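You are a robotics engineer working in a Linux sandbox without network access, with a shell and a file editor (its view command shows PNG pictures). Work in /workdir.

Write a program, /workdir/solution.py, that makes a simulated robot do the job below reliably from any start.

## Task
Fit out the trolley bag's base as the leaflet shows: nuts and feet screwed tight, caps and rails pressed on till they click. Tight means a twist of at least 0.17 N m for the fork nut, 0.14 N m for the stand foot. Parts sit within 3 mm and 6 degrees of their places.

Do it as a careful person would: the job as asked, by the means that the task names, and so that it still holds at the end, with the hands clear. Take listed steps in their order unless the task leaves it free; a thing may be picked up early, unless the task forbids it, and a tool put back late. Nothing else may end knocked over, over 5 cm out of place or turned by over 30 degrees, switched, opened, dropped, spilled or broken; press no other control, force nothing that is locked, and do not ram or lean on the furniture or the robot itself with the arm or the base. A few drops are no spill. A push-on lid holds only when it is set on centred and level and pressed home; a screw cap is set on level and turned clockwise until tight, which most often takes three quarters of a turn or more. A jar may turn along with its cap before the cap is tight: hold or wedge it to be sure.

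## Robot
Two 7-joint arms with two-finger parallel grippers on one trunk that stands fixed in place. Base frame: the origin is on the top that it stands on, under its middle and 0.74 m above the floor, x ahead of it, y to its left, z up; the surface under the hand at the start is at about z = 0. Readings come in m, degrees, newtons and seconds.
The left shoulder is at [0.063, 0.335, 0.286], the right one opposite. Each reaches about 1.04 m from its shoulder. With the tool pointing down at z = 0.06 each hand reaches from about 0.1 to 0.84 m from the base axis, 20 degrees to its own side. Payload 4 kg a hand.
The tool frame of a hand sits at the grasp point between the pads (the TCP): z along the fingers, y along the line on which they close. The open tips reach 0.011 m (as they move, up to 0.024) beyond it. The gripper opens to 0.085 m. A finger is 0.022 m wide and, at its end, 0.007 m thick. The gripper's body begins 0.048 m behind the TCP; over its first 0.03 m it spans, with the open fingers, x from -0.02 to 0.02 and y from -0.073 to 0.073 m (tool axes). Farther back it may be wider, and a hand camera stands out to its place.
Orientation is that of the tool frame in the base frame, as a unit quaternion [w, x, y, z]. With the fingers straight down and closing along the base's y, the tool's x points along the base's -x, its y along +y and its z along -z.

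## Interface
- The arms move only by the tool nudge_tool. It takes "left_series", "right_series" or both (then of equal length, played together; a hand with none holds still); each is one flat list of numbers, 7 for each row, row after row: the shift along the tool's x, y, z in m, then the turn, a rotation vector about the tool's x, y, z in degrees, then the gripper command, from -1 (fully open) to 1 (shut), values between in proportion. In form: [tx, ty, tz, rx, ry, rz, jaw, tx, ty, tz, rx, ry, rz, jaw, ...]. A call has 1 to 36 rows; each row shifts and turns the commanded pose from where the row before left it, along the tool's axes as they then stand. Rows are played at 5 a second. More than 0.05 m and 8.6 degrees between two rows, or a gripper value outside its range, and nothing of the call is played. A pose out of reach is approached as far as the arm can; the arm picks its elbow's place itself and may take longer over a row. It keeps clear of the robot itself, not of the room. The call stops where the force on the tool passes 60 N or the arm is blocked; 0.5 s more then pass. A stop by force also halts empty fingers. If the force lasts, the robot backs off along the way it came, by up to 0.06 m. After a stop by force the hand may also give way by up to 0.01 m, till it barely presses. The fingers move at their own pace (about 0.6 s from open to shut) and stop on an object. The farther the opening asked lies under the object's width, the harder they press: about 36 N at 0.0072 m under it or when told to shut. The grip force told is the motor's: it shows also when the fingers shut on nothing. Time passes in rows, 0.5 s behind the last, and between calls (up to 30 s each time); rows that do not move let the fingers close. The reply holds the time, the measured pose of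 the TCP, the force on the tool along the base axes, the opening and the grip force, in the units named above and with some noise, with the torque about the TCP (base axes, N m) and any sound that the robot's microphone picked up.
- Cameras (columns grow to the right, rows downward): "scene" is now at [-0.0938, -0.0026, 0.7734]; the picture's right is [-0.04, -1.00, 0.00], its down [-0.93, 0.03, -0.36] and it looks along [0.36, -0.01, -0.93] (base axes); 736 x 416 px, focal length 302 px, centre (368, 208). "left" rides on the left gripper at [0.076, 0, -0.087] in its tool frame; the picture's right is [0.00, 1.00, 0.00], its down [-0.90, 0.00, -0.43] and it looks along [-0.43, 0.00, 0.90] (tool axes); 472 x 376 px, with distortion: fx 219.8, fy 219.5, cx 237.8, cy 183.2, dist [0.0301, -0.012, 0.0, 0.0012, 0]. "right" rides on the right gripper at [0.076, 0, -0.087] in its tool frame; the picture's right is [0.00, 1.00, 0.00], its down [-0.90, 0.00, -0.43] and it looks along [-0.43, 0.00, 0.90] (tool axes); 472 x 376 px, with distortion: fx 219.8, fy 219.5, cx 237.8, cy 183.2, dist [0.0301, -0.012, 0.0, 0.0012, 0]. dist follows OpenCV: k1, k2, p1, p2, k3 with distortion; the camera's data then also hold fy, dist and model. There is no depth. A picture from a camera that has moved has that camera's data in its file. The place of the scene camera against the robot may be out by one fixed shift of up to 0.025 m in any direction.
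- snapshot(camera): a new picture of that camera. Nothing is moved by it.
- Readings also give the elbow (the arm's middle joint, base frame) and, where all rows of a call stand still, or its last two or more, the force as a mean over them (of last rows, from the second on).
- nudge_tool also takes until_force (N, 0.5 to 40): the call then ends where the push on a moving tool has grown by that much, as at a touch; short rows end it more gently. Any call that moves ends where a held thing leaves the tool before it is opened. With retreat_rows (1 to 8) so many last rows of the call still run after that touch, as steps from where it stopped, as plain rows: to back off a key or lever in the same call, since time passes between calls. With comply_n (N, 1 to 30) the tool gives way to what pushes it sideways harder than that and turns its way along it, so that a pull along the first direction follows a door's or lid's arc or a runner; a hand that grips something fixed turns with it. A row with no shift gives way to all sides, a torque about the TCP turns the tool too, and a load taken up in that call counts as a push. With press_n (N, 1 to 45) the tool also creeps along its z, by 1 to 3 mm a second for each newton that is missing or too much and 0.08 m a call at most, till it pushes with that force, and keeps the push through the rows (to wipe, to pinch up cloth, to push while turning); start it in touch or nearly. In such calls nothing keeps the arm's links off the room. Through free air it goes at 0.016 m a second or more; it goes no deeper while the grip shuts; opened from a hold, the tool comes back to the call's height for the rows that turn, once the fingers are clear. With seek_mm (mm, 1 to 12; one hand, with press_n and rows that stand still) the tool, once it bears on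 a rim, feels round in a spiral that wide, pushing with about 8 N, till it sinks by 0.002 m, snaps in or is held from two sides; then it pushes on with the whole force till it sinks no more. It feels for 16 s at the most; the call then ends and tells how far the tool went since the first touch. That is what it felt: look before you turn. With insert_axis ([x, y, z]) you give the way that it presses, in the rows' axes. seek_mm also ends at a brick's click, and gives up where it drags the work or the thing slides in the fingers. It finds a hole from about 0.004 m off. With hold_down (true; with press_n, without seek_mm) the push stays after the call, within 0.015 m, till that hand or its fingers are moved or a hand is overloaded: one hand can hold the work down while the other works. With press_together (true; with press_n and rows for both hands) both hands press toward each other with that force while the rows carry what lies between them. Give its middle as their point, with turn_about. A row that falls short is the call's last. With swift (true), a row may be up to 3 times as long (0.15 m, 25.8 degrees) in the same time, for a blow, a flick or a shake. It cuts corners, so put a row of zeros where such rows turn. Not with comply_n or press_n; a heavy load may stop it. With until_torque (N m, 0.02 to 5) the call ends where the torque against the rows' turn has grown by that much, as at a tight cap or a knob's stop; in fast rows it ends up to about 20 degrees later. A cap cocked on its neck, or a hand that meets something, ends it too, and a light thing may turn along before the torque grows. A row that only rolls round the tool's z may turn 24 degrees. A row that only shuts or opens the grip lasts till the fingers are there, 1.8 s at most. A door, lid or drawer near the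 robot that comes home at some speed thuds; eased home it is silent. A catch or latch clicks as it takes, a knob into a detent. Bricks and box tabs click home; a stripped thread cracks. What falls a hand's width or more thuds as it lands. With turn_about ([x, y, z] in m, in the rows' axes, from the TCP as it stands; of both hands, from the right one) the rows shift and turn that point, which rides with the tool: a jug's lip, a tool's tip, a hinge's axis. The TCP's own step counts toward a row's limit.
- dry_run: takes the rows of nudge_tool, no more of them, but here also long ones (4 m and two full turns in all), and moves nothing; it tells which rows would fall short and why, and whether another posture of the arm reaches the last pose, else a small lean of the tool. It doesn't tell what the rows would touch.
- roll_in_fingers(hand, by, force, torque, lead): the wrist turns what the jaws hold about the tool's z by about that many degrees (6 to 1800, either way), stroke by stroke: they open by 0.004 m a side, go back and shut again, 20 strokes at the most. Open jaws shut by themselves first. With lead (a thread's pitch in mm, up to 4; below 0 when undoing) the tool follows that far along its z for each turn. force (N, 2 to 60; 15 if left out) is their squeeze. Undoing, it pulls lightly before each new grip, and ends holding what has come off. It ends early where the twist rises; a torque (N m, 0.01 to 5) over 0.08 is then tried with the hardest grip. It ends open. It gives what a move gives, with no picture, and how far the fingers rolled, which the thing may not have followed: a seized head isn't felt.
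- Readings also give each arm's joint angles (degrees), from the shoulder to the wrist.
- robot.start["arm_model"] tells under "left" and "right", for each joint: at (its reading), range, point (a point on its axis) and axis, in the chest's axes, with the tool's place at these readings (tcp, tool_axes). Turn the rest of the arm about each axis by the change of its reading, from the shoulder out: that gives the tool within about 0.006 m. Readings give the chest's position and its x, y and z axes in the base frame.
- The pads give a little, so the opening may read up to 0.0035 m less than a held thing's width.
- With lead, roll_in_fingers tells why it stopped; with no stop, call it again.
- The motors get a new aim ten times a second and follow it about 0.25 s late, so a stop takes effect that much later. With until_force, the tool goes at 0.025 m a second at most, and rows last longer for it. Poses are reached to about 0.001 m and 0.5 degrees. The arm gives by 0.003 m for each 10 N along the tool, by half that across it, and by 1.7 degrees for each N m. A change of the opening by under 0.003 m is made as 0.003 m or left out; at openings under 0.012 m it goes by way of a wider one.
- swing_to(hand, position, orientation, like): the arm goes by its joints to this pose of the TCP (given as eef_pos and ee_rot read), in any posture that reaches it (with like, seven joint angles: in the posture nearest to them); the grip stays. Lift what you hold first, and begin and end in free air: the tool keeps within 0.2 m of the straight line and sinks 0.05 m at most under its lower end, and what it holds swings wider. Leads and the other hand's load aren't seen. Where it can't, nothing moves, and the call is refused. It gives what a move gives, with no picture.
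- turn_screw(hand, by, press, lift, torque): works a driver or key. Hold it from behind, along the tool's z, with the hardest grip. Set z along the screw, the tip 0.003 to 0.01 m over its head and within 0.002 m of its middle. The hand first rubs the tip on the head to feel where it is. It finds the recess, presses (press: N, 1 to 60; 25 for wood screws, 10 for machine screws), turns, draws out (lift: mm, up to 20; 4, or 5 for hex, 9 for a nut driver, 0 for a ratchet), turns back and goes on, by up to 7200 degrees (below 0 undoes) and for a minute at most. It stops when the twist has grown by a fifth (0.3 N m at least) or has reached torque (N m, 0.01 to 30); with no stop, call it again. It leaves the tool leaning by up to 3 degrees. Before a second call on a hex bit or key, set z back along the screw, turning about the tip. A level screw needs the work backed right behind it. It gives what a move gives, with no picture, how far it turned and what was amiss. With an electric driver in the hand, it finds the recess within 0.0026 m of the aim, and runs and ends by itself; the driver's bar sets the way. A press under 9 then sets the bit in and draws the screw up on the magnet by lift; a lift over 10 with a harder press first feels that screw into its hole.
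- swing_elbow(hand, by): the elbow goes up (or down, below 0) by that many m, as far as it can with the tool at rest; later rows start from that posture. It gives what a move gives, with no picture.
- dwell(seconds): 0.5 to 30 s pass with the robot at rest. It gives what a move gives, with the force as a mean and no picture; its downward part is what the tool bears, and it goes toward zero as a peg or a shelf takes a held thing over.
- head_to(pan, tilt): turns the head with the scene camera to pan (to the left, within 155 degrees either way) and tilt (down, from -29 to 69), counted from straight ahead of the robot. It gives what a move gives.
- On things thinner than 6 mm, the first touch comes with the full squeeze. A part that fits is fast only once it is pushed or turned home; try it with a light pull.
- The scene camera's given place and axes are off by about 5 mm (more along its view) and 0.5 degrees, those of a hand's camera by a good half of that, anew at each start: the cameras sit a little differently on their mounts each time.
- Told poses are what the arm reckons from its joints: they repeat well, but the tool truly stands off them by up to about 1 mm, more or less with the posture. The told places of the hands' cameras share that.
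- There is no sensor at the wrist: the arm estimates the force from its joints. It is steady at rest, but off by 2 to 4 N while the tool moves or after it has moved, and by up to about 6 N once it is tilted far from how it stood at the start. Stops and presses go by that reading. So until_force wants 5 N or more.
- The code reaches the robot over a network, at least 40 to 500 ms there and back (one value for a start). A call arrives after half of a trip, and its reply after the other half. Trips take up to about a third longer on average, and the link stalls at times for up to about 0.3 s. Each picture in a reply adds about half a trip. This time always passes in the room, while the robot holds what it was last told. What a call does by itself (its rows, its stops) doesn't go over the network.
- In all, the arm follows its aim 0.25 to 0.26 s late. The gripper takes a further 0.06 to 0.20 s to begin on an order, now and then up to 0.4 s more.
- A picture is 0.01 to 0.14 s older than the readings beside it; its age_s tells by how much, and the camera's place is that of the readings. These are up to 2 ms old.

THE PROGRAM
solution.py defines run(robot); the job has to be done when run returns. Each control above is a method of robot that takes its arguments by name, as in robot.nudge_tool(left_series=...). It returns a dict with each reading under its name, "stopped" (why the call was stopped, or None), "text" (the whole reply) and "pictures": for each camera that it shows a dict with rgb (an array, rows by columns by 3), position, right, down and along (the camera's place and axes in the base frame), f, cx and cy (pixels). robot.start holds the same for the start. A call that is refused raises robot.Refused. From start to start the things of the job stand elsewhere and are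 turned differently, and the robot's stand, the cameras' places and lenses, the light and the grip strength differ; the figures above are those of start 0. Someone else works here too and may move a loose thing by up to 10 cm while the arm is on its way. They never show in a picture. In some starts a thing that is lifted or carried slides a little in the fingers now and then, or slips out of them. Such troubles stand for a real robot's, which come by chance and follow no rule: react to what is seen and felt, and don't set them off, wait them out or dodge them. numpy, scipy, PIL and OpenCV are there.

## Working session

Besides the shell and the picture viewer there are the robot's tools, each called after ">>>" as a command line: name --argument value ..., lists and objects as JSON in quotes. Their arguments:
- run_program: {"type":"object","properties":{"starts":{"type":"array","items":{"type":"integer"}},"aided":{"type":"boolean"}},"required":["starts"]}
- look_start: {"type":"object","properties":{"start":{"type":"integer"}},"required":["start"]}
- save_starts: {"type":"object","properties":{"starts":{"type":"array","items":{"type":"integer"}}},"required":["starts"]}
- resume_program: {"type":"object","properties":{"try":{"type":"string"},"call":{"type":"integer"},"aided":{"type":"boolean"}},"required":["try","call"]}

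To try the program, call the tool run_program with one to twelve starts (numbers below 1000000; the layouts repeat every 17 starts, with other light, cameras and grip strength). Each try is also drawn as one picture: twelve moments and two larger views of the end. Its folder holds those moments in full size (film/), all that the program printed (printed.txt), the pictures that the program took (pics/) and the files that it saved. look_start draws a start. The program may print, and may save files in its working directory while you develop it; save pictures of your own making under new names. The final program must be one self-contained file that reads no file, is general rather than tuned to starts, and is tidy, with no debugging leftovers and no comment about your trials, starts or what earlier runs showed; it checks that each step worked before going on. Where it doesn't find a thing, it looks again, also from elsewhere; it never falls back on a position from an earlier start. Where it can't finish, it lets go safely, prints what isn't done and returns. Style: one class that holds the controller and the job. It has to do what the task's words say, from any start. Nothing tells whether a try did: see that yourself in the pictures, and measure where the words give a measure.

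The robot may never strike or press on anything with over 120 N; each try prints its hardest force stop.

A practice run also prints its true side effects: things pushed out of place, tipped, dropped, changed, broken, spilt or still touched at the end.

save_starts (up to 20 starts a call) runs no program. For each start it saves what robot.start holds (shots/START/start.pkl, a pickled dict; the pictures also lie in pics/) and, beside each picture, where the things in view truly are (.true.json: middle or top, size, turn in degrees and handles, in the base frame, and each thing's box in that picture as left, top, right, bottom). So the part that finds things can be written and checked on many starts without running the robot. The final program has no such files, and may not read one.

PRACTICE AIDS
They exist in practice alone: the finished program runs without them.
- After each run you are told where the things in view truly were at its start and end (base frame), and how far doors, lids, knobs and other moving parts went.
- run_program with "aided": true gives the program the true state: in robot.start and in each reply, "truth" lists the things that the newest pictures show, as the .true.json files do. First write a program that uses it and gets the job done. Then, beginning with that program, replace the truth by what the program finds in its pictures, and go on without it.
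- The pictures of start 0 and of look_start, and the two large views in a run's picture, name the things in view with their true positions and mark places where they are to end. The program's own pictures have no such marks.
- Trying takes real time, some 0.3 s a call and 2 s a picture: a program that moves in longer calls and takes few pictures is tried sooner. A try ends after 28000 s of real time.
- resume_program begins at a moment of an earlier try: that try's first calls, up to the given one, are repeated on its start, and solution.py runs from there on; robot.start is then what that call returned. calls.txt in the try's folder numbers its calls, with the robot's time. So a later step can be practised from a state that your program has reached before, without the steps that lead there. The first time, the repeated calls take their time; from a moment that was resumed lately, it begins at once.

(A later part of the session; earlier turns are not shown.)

```bash
cd /workdir; python3 bad.py 032 | head -80; cat lg.sh; ls
```

```text
032_start136
   wheel fork R: [49]l thud T:slipped out of the fin [63]l54 stage notake [79]l notake [88]l s1 c1
   axle pin R: [326]r s36 s-1 c-0
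   stand foot R: [471]l24 stage [492]l s14 s14 s14 s6 c0
032_start137
   handle cap R: [501]r30 stage notake [510]r45 stage slid [534]r30 stage [556]r s1 snap c0
032_start138
   stand foot R: [372]l33 stage [393]l STOP T:slipped out of the fin [406]l s5 c1
   handle cap L: [512]r notake [552]r15 stage [579]r s1 snap c0
   handle cap R: [605]noplan T:no handle cap can be t [607]r30 stage [639]r s1 snap c0
032_start139
   axle pin L: [203]l s48 s47 s49 s48 s1 c0
032_start140
   fork nut L: [75]l stage [97]r thud T:slipped out of the fin [113]r s6 c0
   fork nut R: [143]l30 stage [167]l thud T:slipped out of the fin [180]l notake [192]l30 stage slid [226]l15 stage [248]l s7 c0
   axle pin R: [352]l s48 s47 s-0 c0
   stand foot R: [523]l15 stage notake [530]l8 stage slid [552]l slid s5 c0
   skid rail L: [579]l STOP T:slipped out of the fin [593]l s2 snap c-0
032_start141
   wheel fork R: [50]l STOP T:slipped out of the fin [64]l6 stage [87]l T:doesn't get down to it slid [123]l s0 c-0
   fork nut L: [150]l15 stage [172]l thud STOP T:slipped out of the fin [187]l s6 c0
   fork nut R: [214]l33 stage notake [231]r15 stage notake [249]r15 stage thud T:slipped out of the fin [261]r7 stage [298]r53 stage [321]r slid T:lies askew between the [349]r30 stage [370]r52 stage [403]r slid T:lies askew between the [435]r30 stage [456]r53 stage [479]r s-2 T:is upside down and fin [517]r30 stage [538]r53 stage [561]r slid T:lies askew between the thud [580]l notake [596]l30 stage [618]l45 stage [641]l s-3 T:is upside down and fin slid [675]l30 stage
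032_start142
   axle pin L: [248]l s48 s-0 c-0
   grab handle L: [502]r s3 s4 s3 s4 s3 s3 s7 s7 s6 s6 s6 s6 s6 s6 s5 s6 T:doesn't go into its pl slid [585]r s1 c0
032_start143
   axle pin R: [252]l21 stage [275]l notake [281]l5 s-0 c-0
   stand foot R: [420]r slid s4 c6!fast NO [447]s3 c-0
   skid rail L: [463]l slid s10 s3 snap c0
   handle cap R: [573]l23 stage STOP T:slipped out of the fin [590]l30 stage notake [598]noplan [603]l23 stage [637]l T:isn't made out between [665]l s1 snap c0
032_start144
   axle pin L: [200]l s48 s1 c-0
   axle cap L: [262]l s-1 s-1 s-2 snap c69
   axle cap R: [340]l15 s-1 s-1 snap c69
032_start147
   fork nut L: [76]l15 stage thud T:slipped out of the fin [91]l s6 c0
   fork nut R: [118]l15 stage thud T:slipped out of the fin [131]r30 stage [158]r s8 c0
   axle cap L: [293]l s-1 s-1 snap c69
   stand foot R: [444]l30 stage thud T:slipped out of the fin [461]l s5 c0
   skid rail L: [487]l s11 s4 snap c1
   skid rail R: [517]l s9 s8 s2 snap c0
032_start149
   handle cap R: [544]r15 stage notake [550]r23 stage slid [572]r30 stage slid [598]r22 stage [624]r30 stage [648]r notake [654]r22 stage [676]r15 stage [704]r s1 snap c0
032_start203
   fork nut L: [75]l49 slid s19 s19 s9 c7!fast NO [108]s6 c0
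   fork nut R: [128]l52 stage notake [137]l27 stage [159]l33 stage notake [165]l30 stage [206]l s5 c0
   handle cap L: [558]r30 stage notake [564]l23 stage refused [587]l s1 snap c0
#!/bin/sh
# lg.sh run [from [to]]: the log in short; with a range of calls, in full
if [ -z "$2" ]; then grep -E '===|plan|take F|short|trouble|DONE|HEARD|REFUSED|pushed|SLID|Error|END|STOP [^s]|STOP stopped[^:]*: [^t]' runs/$1/log.txt | sed -E 's/ s[0-9]+ e/ e/; s/^ +//' | cut -c1-${W:-150}
else awk -v a=$2 -v b=${3:-99999} '{n=$0; gsub(/^[ =]*\[?/,"",n); n=n+0; if(n>=a&&n<=b)print}' runs/$1/log.txt | grep -v ' snapshot ' | sed -E 's/nudge_tool//; s/^ +//; s/; the commanded pose.*//; s/stopped in row/row/; s/ \((left|right) hand\)//' | cut -c1-${W:-170}; fi
__pycache__
bad.py
bench.sh
data
dev
ed.py
final_025.py
final_026.py
final_032.py
lay.py
lg.sh
mk.sh
mont.py
ms.py
pics
res.sh
runs
shots
solution.py
src
src_020
src_021
src_022
src_023
src_024
src_026
src_029
src_032
start0
tab.py
tb.py
ts.py
v
```

```bash
cd /workdir; W=190 ./lg.sh 032_start141 214 350; cat src/i_plan.py
```

```text
[214]   pan share 0.8277 652.3014
[214]   pan [289.8  20.9  36.8] [-0.03 -0.04  0.4 ]
[214]   standoff [0.76 0.79 0.78 0.37 0.4  0.4  0.41 0.41] 83.3711
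[214] confirm 0.0002 True
[214] DONE fork nut L true-est [-0.1 -0.9  0. ] yaw-102.0 tilt0
=== [214] t604 cpu67 fork nut R try 1
[214] plan left fork nut[168 399  13]z0.66 s379 e0.70 g1.7 cost12.4 lean33 w25 open33 rest [-0. -0. -1.]
215 t609   l[295.7 129.6 148.1] l0 y146 w41.1 F[ 1  1 -1]
216 t610   l[295.4 129.4 147.8] l0 y146 w50.3 F[ 1  1 -1]
217 t611   l[296.  129.4 176.8] l0 y146 w50.3 F[ 1  1 -1]
218 t614 swing_to  l[175.1 401.4 189.2] l33 y-76 w50.3 F[ 1 -1  0] dq66 off1
219 t615   l[175.5 400.7 159. ] l33 y-76 w50.3 F[ 2 -1  2]
[220]   - fork nut[168 399  13]z0.66 s379 e0.70 g1.7
[220]   + fork nut[166 400  13]z0.66 s300 e0.56 g1.1 true-est [-0.9  0.2 -1.6] yaw105.0 tilt42
[220] again left fork nut[166 400  13]z0.66 s300 e0.56 g1.1 cost13.5 lean27 w25 open41 rest [-0. -0. -1.]
221 t618   l[176.8 433.7 156. ] l27 y-73 w50.3 F[1 0 0]
222 t622  {'until_force': 6} l[176.9 433.9  84.8] l27 y-73 w50.3 F[ 0  0 -1]
[223]   - axle cap[266 331  26]z-0.00 s596 e0.81 g1.5
[223]   + axle cap[266 331  26]z-0.00 s2813 e0.83 g0.9 true-est [ 0.7 -1.2  0. ] yaw180.0 tilt90
[223] again left fork nut[167 401  15]z0.66 s567 e0.43 g1.1 cost12.7 lean35 w25 open41 rest [-0. -0. -1.]
224 t625   l[158.3 445.9  82.1] l34 y-56 w41.1 F[ 1 -1 -1]
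225 t628  {'until_force': 6} l[163.9 414.9  36.2] l35 y-56 w41.1 F[ 2 -1  1]
226 t629   l[163.8 414.9  36.2] l35 y-56 w0.0 F[ 2 -1  1]
227 t630   l[163.8 414.9  36.2] l35 y-56 w40.7 F[ 2 -1  1]
228 t631   l[158.1 445.   81.8] l34 y-56 w40.7 F[ 1  0 -1]
229 t633   l[157.6 445.7 159.4] l34 y-56 w40.7 F[2 0 0]
230 t634   l[157.8 445.1 158.8] l34 y-56 w85.1 F[2 0 0]
[231]   + fork nut[163 389  13]z1.00 s730 e0.86 g1.2 true-est [-1.1 -3.4 -4.6] yaw100.0 tilt0
[231] take False
=== [231] t634 cpu74 fork nut R try 2
[231] plan right fork nut[163 389  13]z1.00 s730 e0.86 g1.2 cost6.8 lean15 w25 open41 rest [-0. -0. -1.]
232 t638   r[ 270.  -580.3  330.1] l0 y150 w50.3 F[2 0 0]
233 t639   l[157.5 445.1 193. ] l34 y-56 w85.1 F[ 1 -1 -2]
234 t646 swing_to  l[270.3 580.3 330.1] l0 y30 w85.1 F[ 0 -1 -1] dq124 off3
235 t650 swing_to  r[ 593.2 -166.6  299.4] l5 y-165 w50.3 F[ 2 -2 -1] dq56 off1
236 t653 swing_to  r[180.2 378.9 177.7] l15 y-122 w50.3 F[1 0 1] dq56 off2
237 t654   r[180.4 378.3 147. ] l15 y-122 w50.3 F[ 2 -1  1]
[238]   - fork nut[163 389  13]z1.00 s730 e0.86 g1.2
[238]   + fork nut[164 385  13]z1.00 s823 e0.80 g1.1 true-est [-2.2  1.  -4.7] yaw100.0 tilt0
[238] again right fork nut[164 385  13]z1.00 s823 e0.80 g1.1 cost10.3 lean8 w25 open41 rest [-0. -0. -1.]
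239 t656   r[172.2 378.6 147.4] l8 y-131 w50.3 F[1 0 1]
240 t659  {'until_force': 6} r[171.9 378.9  90.7] l8 y-131 w50.3 F[1 0 0]
[241] again right fork nut[162 386   9]z1.00 s1960 e0.80 g1.1 cost8.3 lean16 w25 open41 rest [-0. -0. -1.]
242 t661   r[179.8 377.   91. ] l16 y-118 w41.1 F[ 1 -1  1]
243 t664  {'until_force': 6} r[166.3 383.1  36.9] l15 y-118 w41.1 F[ 2 -1  2]
244 t665   r[167.4 384.   39.9] l16 y-118 w0.0 F[ 3 -1  4]
245 t666   r[167.  383.4  37.7] l15 y-118 w40.7 F[ 1 -1  2]
246 t668   r[180.4 376.2  89.3] l15 y-118 w40.7 F[0 0 1]
247 t669   r[180.3 376.6 149.7] l16 y-117 w40.7 F[ 2  0 -1]
248 t670   r[179.9 376.7 149.8] l16 y-117 w84.7 F[ 2  0 -1]
[249]   + fork nut[143 371   8]z1.00 s732 e0.82 g1.1 true-est [ 0.  -0.4 -0.3] yaw134.0 tilt0
[249] take False
=== [249] t670 cpu79 fork nut R try 3
[249] plan right fork nut[143 371   8]z1.00 s732 e0.82 g1.1 cost10.2 lean15 w25 open41 rest [-0. -0. -1.]
250 t676   r[180.  376.7 149.8] l16 y-117 w50.0 F[ 2  0 -1]
251 t677   r[179.9 376.3 177.2] l16 y-117 w50.0 F[ 0 -1  1]
252 t678   r[176.4 356.6 218.2] l16 y-117 w50.0 F[1 0 0]
253 t680 swing_to  r[161.7 367.1 146.7] l15 y-102 w50.0 F[2 0 2] dq15 off1
255 t681   r[161.7 367.2 147.8] l15 y-102 w50.0 F[2 0 2]
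256 t684  {'until_force': 6} r[161.8 366.9  80.6] l15 y-102 w50.0 F[1 0 2]
[257]   - stand foot[137 235  32]z1.00 s3490 e0.80 g1.5
[257]   + stand foot[136 235  31]z1.00 s8369 e0.78 g0.9 true-est [ 0.5 -1.5 -0.3] yaw18.0 tilt0
[257] again right fork nut[143 371   9]z1.00 s1965 e0.86 g1.1 cost11.6 lean16 w25 open41 rest [-0. -0. -1.]
258 t688   r[163.  366.7  81. ] l16 y-105 w40.7 F[1 0 2]
259 t691  {'until_force': 6} r[147.8 369.2  27.6] l16 y-105 w40.7 F[1 0 2]
260 t692   r[148.8 370.8  27.8] l16 y-105 w24.1 F[1 0 1]
261 t694   r[148.6 369.8 153.5] l16 y-105 w0.0 F[1 0 0] H[ 64.5   0.8 103.6]t180 HEARD: THUD STOP row 5: the held thing left the tool
[261] trouble the fork nut slipped out of the fingers
=== [261] t694 cpu86 fork nut R try 4
263 t696   r[148.6 369.7 153.5] l16 y-105 w85.1 F[ 2 -1  0]
264 t696   r[148.9 369.6 168.2] l16 y-105 w85.1 F[1 0 0]
265 t700 swing_to  r[482.6 208.8 181.5] l0 y-60 w85.1 F[1 0 1] dq70 off1
[266]   + axle pin[201 369  15]z-0.09 s132 e0.42 g1.9 true-est [118.6 -60.7  12. ] yaw180.0 tilt90
268 t704   r[481.7 208.5 205.8] l0 y-60 w85.1 F[ 1 -1  0]
269 t705   r[469.2 192.4 256.5] l0 y-60 w85.1 F[1 0 0]
270 t709 swing_to  r[ 520.  -386.1  256.6] l0 y-180 w85.1 F[2 1 0] dq64 off1
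271 t710   r[ 520.  -385.3  180.7] l0 y-180 w85.1 F[ 2 -1  0]
273 t713   r[ 519.8 -386.   206.2] l0 y-180 w85.1 F[1 0 0]
274 t716 swing_to  r[275.9 283.2 206.6] l0 y-60 w85.1 F[ 2 -2  1] dq57 off1
275 t718   r[276.1 282.2 138.4] l0 y-60 w85.1 F[ 1 -1  1]
[276]   - axle pin[321 308  27]z-0.00 s375 e0.74 g1.4
[276]   - axle pin[201 369  15]z-0.09 s132 e0.42 g1.9
[276]   + axle pin[319 308  27]z-0.00 s722 e0.58 g0.9 true-est [ 0.7 -0.4  0.2] yaw180.0 tilt90
[276]   + fork nut[184 361  21]z-0.00 s480 e0.59 g1.2 true-est [-6.7  1.1 -4.2] yaw-5.0 tilt180
[276] plan right fork nut[184 361  21]z-0.00 s480 e0.59 g1.2 cost2.6 lean7 w25 open41 rest [1. 0. 0.]
277 t722   r[276.1 282.1 138.5] l0 y-60 w50.3 F[ 1 -1  1]
278 t723   r[276.6 282.5 177. ] l0 y-60 w50.3 F[ 1  0 -1]
279 t726 swing_to  r[176.6 311.5 176.9] l7 y-106 w50.3 F[2 0 0] dq50 off0
280 t727   r[177.1 311.  146.9] l7 y-106 w50.3 F[0 0 2]
282 t728   r[190.6 358.5 148. ] l7 y-106 w50.3 F[ 1 -2  0]
283 t731  {'until_force': 6} r[190.3 358.6  93.6] l7 y-106 w50.3 F[ 2 -2  1]
[284]   - fork nut[183 360  21]z0.00 s347 e0.51 g1.2
[284]   + fork nut[177 363  18]z-1.00 s1647 e0.73 g0.8 true-est [ 0.2 -0.7 -0.8] yaw-5.0 tilt180
[284] again right fork nut[177 363  18]z-1.00 s1647 e0.73 g0.8 cost13.3 lean15 w25 open41 rest [1. 0. 0.]
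285 t733   r[196.6 358.1  88.9] l16 y-102 w41.1 F[ 2 -1  1]
286 t736  {'until_force': 6} r[181.9 361.9  36. ] l15 y-102 w41.1 F[ 0 -1  1]
287 t738   r[182.1 361.8  36.6] l15 y-102 w24.8 F[ 2 -1  2]
288 t739   r[182.2 361.2 151.3] l15 y-102 w24.8 F[ 2 -1  0] H[0.5 0.3 0.9]t179
[288] take True
289 t740   r[179.2 341.8 181.8] l15 y-102 w24.8 F[2 1 0] H[ 0.6 -0.   1.4]t179
290 t743 swing_to  r[233.  136.9 128. ] l29 y-124 w24.8 F[0 1 0] dq34 off2 H[ 0.6 -0.4  1.3]t139
291 t746 swing_to  r[308.7  28.6 180. ] l58 y-120 w24.8 F[ 0  1 -2] dq36 off2 H[ 1.  -0.7  2.3]t107
292 t747   r[309.   29.5 149.1] l58 y-120 w24.8 F[1 0 0] H[1.8 0.3 2. ]t107
[293]   held share [0.72 0.71] 159.6607
[293]   held [ 0.6 -0.1 -0.3] [-0.   -0.09  0.  ] true-est [ 2.1 -1.6 -0.2] yaw-4.0 tilt107
294 t748   r[309.   29.4 149.5] l58 y-120 w24.8 F[1 0 0] H[0.9 0.2 2.5]t107
295 t750  {'until_force': 6} r[309.1  28.5 101.9] l58 y-120 w24.8 F[0 1 0] H[ 0.2 -0.5  2.3]t107
296 t753  {'until_force': 6} r[309.2  28.9  61.9] l58 y-119 w24.8 F[0 0 2] H[0.1 0.1 2.4]t106 STOP row 9: touch
297 t754   r[309.2  28.9  61.8] l58 y-119 w40.7 F[0 0 1]
298 t756   r[268.2  52.   91. ] l58 y-119 w40.7 F[ 1  1 -2]
=== [298] t756 cpu96 fork nut R try 5
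[298] plan right fork nut[325  20  50]z-0.00 s0 e1.00 ginf cost11.6 lean53 w25 open41 rest [-0. -0. -1.]
299 t759   r[268.8  51.5 146.6] l58 y-120 w40.7 F[ 0  0 -1]
300 t760   r[268.7  51.4 146.2] l58 y-120 w49.6 F[ 0  0 -1]
301 t761   r[268.5  51.6 174.4] l58 y-120 w49.6 F[ 0  1 -1]
302 t763 swing_to  r[246.3   7.9 175.8] l52 y-120 w49.6 F[ 1  2 -1] dq20 off1
303 t764   r[246.4   8.  145.7] l53 y-120 w49.6 F[0 0 0]
[304]   - axle pin[ 320 -266   27]z0.00 s349 e0.68 g1.5
305 t766   r[271.4  51.4 145.9] l53 y-120 w49.6 F[0 0 0]
306 t768  {'until_force': 6} r[270.8  51.6  95.3] l52 y-120 w49.6 F[0 0 0]
[307]   - fork nut[325  20  50]z-0.00 s0 e1.00 ginf
[307]   + fork nut[325  26  49]z-0.00 s894 e0.75 g0.8 true-est [-2.3  0.8 -0.4] yaw60.0 tilt90
[307]   + axle pin[ 319 -267   27]z0.00 s716 e0.59 g1.7 true-est [ 1.3 -0.2  0.2] yaw0.0 tilt90
[307] again right fork nut[325  26  49]z-0.00 s894 e0.75 g0.8 cost13.2 lean53 w25 open41 rest [-0. -0. -1.]
308 t771   r[270.9  57.8  95.7] l53 y-120 w40.7 F[ 0 -1 -1]
309 t774  {'until_force': 6} r[309.1  35.7  61.9] l53 y-120 w40.7 F[0 0 0]
310 t775   r[309.   35.7  61.8] l53 y-120 w23.3 F[0 0 0]
311 t776   r[308.9  35.5 149.8] l53 y-120 w23.3 F[-1  1 -2] H[-2.2  0.2 -1.2]t90
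[311] take True
312 t777   r[308.3  36.2 180.6] l52 y-120 w23.3 F[ 0  0 -2] H[-1.7 -0.4 -1. ]t90
313 t781 swing_to  r[291.1 -45.5 127.6] l30 y-125 w23.3 F[ 1 -1  0] dq47 off0 H[-2.2  0.4 -2.3]t128
314 t784 swing_to  r[363.4  14.7 181.8] l37 y-119 w23.3 F[ 2 -1  1] dq47 off1 H[-2.7  0.6 -1.7]t180
315 t785   r[362.8  14.7 151.5] l37 y-119 w23.3 F[ 2 -2  2] H[-2.5  0.3 -2.2]t180
[316]   held share [0.64 0.64] 85.4072
[316]   held [ 0.1 -0.   0.1] [-0.01 -0.07  0.01] true-est [-0.7 -0.   3.4] yaw-8.0 tilt180
317 t786   r[362.8  14.7 151.8] l37 y-119 w23.3 F[ 2 -2  2] H[-2.4  0.3 -2.1]t180
318 t788  {'until_force': 6} r[362.7  15.3 104.5] l37 y-120 w23.3 F[ 2 -2  4] H[-2.7 -0.1 -2.3]t180
319 t791  {'until_force': 6} r[363.   15.1  62.4] l37 y-120 w23.3 F[ 2 -2  2] H[-2.6  0.8 -2.4]t180
320 t792   r[363.1  15.1  62.4] l37 y-120 w41.1 F[ 2 -2  3]
321 t793   r[392.3  -1.3 105.6] l37 y-120 w41.1 F[1 0 2]
=== [321] t793 cpu101 fork nut R try 6
[321] plan right fork nut[352  21  45]z1.00 s0 e1.00 ginf cost0.9 lean0 w25 open41 rest None
322 t794   r[392.4  -1.8 149.8] l37 y-120 w41.1 F[2 0 0]
323 t796   r[392.4  -1.9 149.6] l37 y-120 w50.3 F[2 0 0]
324 t796   r[392.   -2.3 177.5] l37 y-120 w50.3 F[ 2 -1  2]
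325 t799 swing_to  r[339.  -27.1 176.5] l0 y-105 w50.3 F[ 2  0 -1] dq30 off0
326 t800   r[339.3 -27.1 146.3] l0 y-104 w50.3 F[ 2 -1  0]
328 t802   r[351.9  21.6 145.7] l0 y-104 w50.3 F[ 1 -2  0]
329 t804  {'until_force': 6} r[351.9  21.4 119.6] l0 y-105 w50.3 F[2 0 2]
[330]   - fork nut[352  20  45]z1.00 s1057 e0.84 ginf
[330]   + fork nut[352  21  43]z1.00 s2177 e0.77 g0.8 true-est [-1.  -0.3  1.8] yaw-7.0 tilt180
[330] again right fork nut[352  21  43]z1.00 s2177 e0.77 g0.8 cost2.2 lean0 w25 open41 rest None
331 t808   r[352.5  21.3 118.4] l0 y-103 w41.1 F[1 0 0]
332 t811  {'until_force': 6} r[352.4  21.5  63.9] l0 y-103 w41.1 F[2 0 1]
333 t812   r[352.4  21.5  63.8] l0 y-103 w24.8 F[2 0 1]
334 t814   r[352.6  20.9 153.9] l0 y-103 w24.8 F[ 2  0 -1] H[-1.4  0.2 -1.3]t180
[334] take True
335 t815   r[351.8  21.5 183.3] l0 y-103 w24.8 F[ 0  0 -1] H[-0.5  0.6 -1.9]t180
336 t816 swing_to  r[309.  -38.6 183.2] l0 y-104 w24.8 F[2 0 1] dq14 off1 H[-0.8  0.7 -1. ]t180
337 t817   r[309.1 -38.9 152.7] l0 y-104 w24.8 F[2 0 1] H[-1.   0.4 -1.5]t180
[338]   held share [0.67 0.65 0.78 0.75] 115.0702
[338]   SLID [-0.  -0.5 -3.1] [180.     0.     0.27] true-est [-1.1 -0.6 -1.6] yaw-9.0 tilt180
[338]   pan share 0.8625 811.1469
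[338]   pan [289.7  21.6  36.5] [-0.14 -0.06  0.19]
[338] trouble the fork nut lies askew between the fingers
339 t818   r[309.4 -39.  180.7] l0 y-104 w24.8 F[ 2  0 -1] H[-1.2  0.8  1.6]t180
340 t820 swing_to  r[269.   21.3 179.5] l0 y-90 w24.8 F[ 2 -2  0] dq10 off1 H[-1.1  0.8  1.4]t179
341 t821   r[269.7  20.8 150.2] l0 y-90 w24.8 F[ 0 -1  1] H[-0.8  1.3  2.1]t179
[342]   held share [0.79 0.78] 169.9133
[342]   held [-0.   0.1 -0.6] [ 0.01 -0.05 -0.  ] true-est [-0.7 -1.2 -2.8] yaw6.0 tilt179
343 t822   r[269.6  20.8 149.9] l0 y-90 w24.8 F[1 0 1] H[-1.5  1.1  2.5]t180
344 t824  {'until_force': 6} r[270.1  21.1 102.2] l0 y-90 w24.8 F[1 0 0] H[-1.   1.4  2.8]t180
345 t827  {'until_force': 6} r[270.   20.6  63.8] l0 y-90 w24.8 F[2 0 1] H[-0.9  0.9  2.4]t180 STOP row 9: touch
346 t828   r[270.   20.6  63.7] l0 y-90 w40.7 F[2 0 0]
347 t829   r[270.   20.8 119.3] l0 y-90 w40.7 F[ 1  0 -1]
348 t830   r[270.1  20.8 119.2] l0 y-90 w48.8 F[ 1  0 -1]
349 t832   r[269.5  20.9 174.7] l0 y-90 w48.8 F[ 1 -1  0]
=== [349] t832 cpu106 fork nut R try 7
[349] plan right fork nut[270  21  45]z-1.00 s0 e1.00 ginf cost10.9 lean30 w25 open41 rest [1. 0. 0.]
350 t835   r[269.7  20.9 174.3] l0 y-90 w48.8 F[ 1 -1  0]
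    # ------------------------------------------------------------ planning grasps

    def jaw_room(self, tool, width, obstacles, own):
        """How wide the fingers may stand on their way to the pose, as (cost, opening), or None."""
        if not self.hand_has_room(tool, width, obstacles, 0.5 * MM):
            return None
        for cost, margin, gap in ((0, 16, 5), (0.7, 12, 3.5), (1.5, 8, 2.2), (3, 6, 1.2), (5, 4, 0.6)):
            opening = min(OPEN, width + margin * MM)
            if all(self.hand_has_room(moved(tool, Z * lift * MM), opening, obstacles + own, (lift + 0.4) * MM, APPROACH)
                   for lift in (gap, 0)):
                return cost, opening
        return None

    def access(self, hand, options, width, obstacles, own=(), start=None, further=lambda tool: [], load=None):
        """The easiest of the options, (cost, tool pose), at which the hand can come in and grip that width.

        The arm must also get to the `further` poses from there, and a load must have room around it.
        """
        options = [(cost + 2 * sum(alike(tool, failed) for failed in self.failures), tool) for cost, tool in options]
        ranked = [(cost + effort, cost, tool) for cost, tool in options
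                  for effort, _ in self.ranked_postures(hand, tool, start)[:1]]
        best = None
        for least, cost, tool in sorted(ranked, key=lambda entry: entry[0]):
            if best and least >= best.cost:
                break
            if load is not None and not self.has_room(carry(moved(tool, Z * 0.012), load), obstacles, 0.011):
                continue
            jaws = self.jaw_room(tool, width, obstacles, list(own))
            reach = jaws and self.posture(hand, tool, jaws[1], start)
            if not reach:
                continue
            back = tool @ shift(z=-APPROACH)
            above = moved(back, Z * max(0, TRAVEL_HEIGHT + 0.03 - back[2, 3]))
            onward = [moved(tool, Z * TRAVEL_HEIGHT), back, above, *further(tool)]
            reaches = list(itertools.takewhile(
                bool, (self.posture(hand, pose, jaws[1], reach.joints, 95) for pose in onward)))
            if len(reaches) == len(onward):
                cost += jaws[0] + reach.cost + max(other.cramped for other in (reach, *reaches))
                cost += 4 * (not self.in_sight(hand, reach.joints, tool[:3, 3]))
                if not best or cost < best.cost:
                    best = Bag(cost=cost, hand=hand, tool=tool, opening=jaws[1], joints=reach.joints)
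        return best

    def easiest(self, accesses):
        """The best of the accesses that there are, counting it if the other hand must first make way."""
        return min(filter(None, accesses), default=None,
                   key=lambda access: access.cost + 3 * (other_hand(access.hand) not in self.parked))

    def pick_poses(self, part, grasp, near):
        """(cost, tool pose) for taking the part with this grasp; given an earlier pick, only those near it."""
        tools = part.pose @ part.kind.twins @ grasp.pose
        return [(grasp.cost + lean / 12, tool) for lean, tool in zip(lean_of(tools), tools)
                if lean <= MAX_LEAN and (near is None or alike(tool, near.tool))]

    def picking(self, part, hand, grasp, options):
        """The easiest of the options for taking the part."""
        own = [(part.kind.shape, part.pose)]
        return self.access(hand, options, grasp.width, self.obstacles(part), own, self.joints(hand))

    def placing(self, slot, hand, grasp, start=None, lean_limit=1):
        """The easiest way to bring a part so grasped into the slot."""
        def further(tool):
            rolls = (-65, -30, 30, 65) if slot.kind in TIGHT else ()
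            return [self.before(slot, tool)] + [tool @ turn(Z, roll) for roll in rolls]

        tools = self.pan @ slot.pose @ slot.kind.twins @ grasp.pose
        inward = (slot.kind is AXLE_CAP) * (tools[:, :3, 0] @ self.way(slot) < 0)
        options = [(lean / 5 + 6 * hidden, tool) for lean, hidden, tool in zip(lean_of(tools), inward, tools)
                   if lean <= lean_limit + 30 * (slot.kind is WHEEL) and abs(tool[:3, 1] @ self.way(slot)) < 0.5]
        return options and self.access(hand, options, grasp.width, self.obstacles(slot), start=start, further=further)

    def way(self, slot):
        return self.pan[:3, :3] @ slot.way

    def before(self, slot, tool):
        """The pose drawn back along the slot's way till the part is free."""
        return moved(tool, -slot.free * self.way(slot))

    def stands(self, kind, grasp, rest):
        """(cost, tool pose) for setting the part down on that rest at the origin, upright or tipped within reason."""
        along = grasp.pose[:3, 2]
        rest = max(kind.twins[:, :3, :3] @ rest, key=lambda down: down @ along)
        full, (most, crest) = angle_between(rest, along), righting(kind, rest, along)
        for lean in sorted({min(full, limit) for limit in (37, 45, 52, MAX_LEAN)}):
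            tipped = full - lean
            if tipped > most:
                continue
            pose = aligning(turn(np.cross(rest, along), tipped)[:3, :3] @ rest if tipped else rest, -Z)
            pose[:3, 3] = -carry(pose, kind.shape.middle)
            part_low = carry(pose, kind.shape.corners)[:, 2].min()
            hand_low = min(carry(pose @ grasp.pose, hand_model(round(grasp.width / MM) + wider).fingers)[:, 2].min()
                           for wider in (0, 4))
            drop = max(0, part_low - hand_low + 0.7 * MM)
            height = carry(pose, kind.skin.mean(0))[2] - part_low + drop
            if drop < 4 * MM and (tipped < 12 or height < crest + 1.5 * MM):
                yield lean / 12 + tipped / 6 + drop / MM, moved(pose @ grasp.pose, Z * (drop - part_low))

    def staging(self, kind, hand, grasp, rest, but=None, start=None):
        """The easiest way to set a part so grasped down on that rest, where both hands can get at it."""
        options = []
        for (cost, stand), place in itertools.product(self.stands(kind, grasp, rest), carry(self.pan, SPARE_PLACES)):
            one_sided = sum(not 0.23 < np.linalg.norm((place - arm.shoulder)[:2]) < 0.68 for arm in self.arms.values())
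            place = pose_of((*place[:2], ground_under(self.pan, [place])[0]), self.pan[:3, :3])
            options += [(cost + 6 * one_sided, place @ turn(Z, yaw) @ stand) for yaw in range(0, 360, 30)]
        return options and self.access(hand, options, grasp.width, self.obstacles(but), start=start,
                                       load=carry(inverse(grasp.pose), kind.skin))

    def plan_direct(self, slot, part, hand, near):
        """Plans that take the part with a grasp that also brings it into the slot."""
        plans = []
        for grasp in part.kind.grasps:
            if (all(grasp.cost + 3 < plan.cost for plan in plans) and (options := self.pick_poses(part, grasp, near))
                    and (place := self.placing(slot, hand, grasp))
                    and (pick := self.picking(part, hand, grasp, options))):
                plans.append(Bag(cost=pick.cost + place.cost, part=part, grasp=grasp, pick=pick, rest=None))
        return plans

    def plan_staged(self, part, hand, rest, near):
        """Plans that take the part only to set it down on that rest."""
        ranked = []
        for grasp in part.kind.grasps:
            options = self.pick_poses(part, grasp, near)
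            if options and (costs := [cost for cost, _ in self.stands(part.kind, grasp, rest)]):
                ranked.append((min(costs) + min(cost for cost, _ in options), grasp, options))
        plans = []
        for least, grasp, options in sorted(ranked, key=lambda entry: entry[0]):
            if (sum(plan.cost < least + 8 for plan in plans) < 2 and len(plans) < 6
                    and (pick := self.picking(part, hand, grasp, options))
                    and (stage := self.staging(part.kind, hand, grasp, rest, part))):
                plans.append(Bag(cost=pick.cost + stage.cost, part=part, grasp=grasp, pick=pick, rest=rest))
        return plans

    def plan(self, slot, earlier=None):
        """How to take a part for the slot: straight there if that is easy, else to set it down more handily first.

        An earlier plan is only touched up: the hand keeps near where it was to go.
        """
        def cheapest(plans):
            return min(plans, default=None, key=lambda plan: (
                plan.cost + 2 * (other_hand(plan.pick.hand) not in self.parked) + 8 * (plan.part.share < 0.5)))

        def staged(rest):
            return cheapest(plan for part, hand in pairs for plan in self.plan_staged(part, hand, rest, near))

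        kind, near = slot.kind, earlier and earlier.pick
        pairs = [(part, hand) for part in self.parts if part.kind is kind for hand in ([near.hand] if near else HANDS)]
        best = cheapest(plan for part, hand in pairs for plan in self.plan_direct(slot, part, hand, near))
        if earlier:
            return best or (None if earlier.rest is None else staged(earlier.rest))
        for rank, rest in enumerate(kind.rests):
            awkward = best.pick.cost if best else np.inf
            if awkward > (14 if rank else 9) and (easier := staged(rest)) and easier.pick.cost + 5 < awkward:
                best = easier
        return best

    def plan_shove(self, part):
        """The easiest way to push a part that no grasp gets at along the bench, to where it has more room; or None."""
        points, obstacles = carry(part.pose, part.kind.skin), self.obstacles(part) + self.posts
        obstacles.append((BACKDROP, self.room))
        middle, leans = points.mean(0), [np.eye(4)] + [turn(axis, angle) for axis in (X, Y) for angle in (-30, 30)]
        options = []
        for yaw in range(0, 360, 30):
            way, across = turn(Z, yaw)[:3, :2].T
            crowded = sum(not self.has_room(points + way * SHOVE * share + Z * lift * MM, obstacles, (lift - 2) * MM)
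                          for share, lift in ((0.25, 3), (0.5, 3), (0.75, 3), (1, 3), (1, 8), (1, 14), (1, 20)))
            outward = way @ unit(middle - carry(self.pan, 0.05 * X)) * (ground_under(self.pan, [middle])[0] == 0)
            rear = ((points - middle) @ way)[np.abs((points - middle) @ across) < 0.015].min()
            for spin, lean, height in itertools.product(range(0, 360, 90), leans, (0.003, 0.011)):
                tool = pointing_down(yaw + spin) @ lean @ shift(z=-tip_reach(0.008))
                fingers = carry(tool, hand_model(12).fingers)
                front = (fingers[fingers[:, 2] < np.ptp(points[:, 2])] @ way).max()
                tool = moved(tool, middle * (1, 1, 0) + way * (rear - front - 0.004)
                             + Z * (points[:, 2].min() + height - fingers[:, 2].min()))
                blocked = sum(not self.hand_has_room(moved(tool, way * SHOVE * share), 0.012, obstacles, MM)
                              for share in (0.3, 0.6, 0.9, 1.2))
                options.append((4 * (crowded + blocked) + 3 * outward + lean_of(tool) / 10 + height / 0.003, tool, way))
        poses = [option[:2] for option in options]
        best = self.easiest(self.access(hand, poses, 0, self.obstacles(), start=self.joints(hand)) for hand in HANDS)
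        if best:
            best.part, best.way = part, next(way for _, tool, way in options if tool is best.tool)
        return best
```

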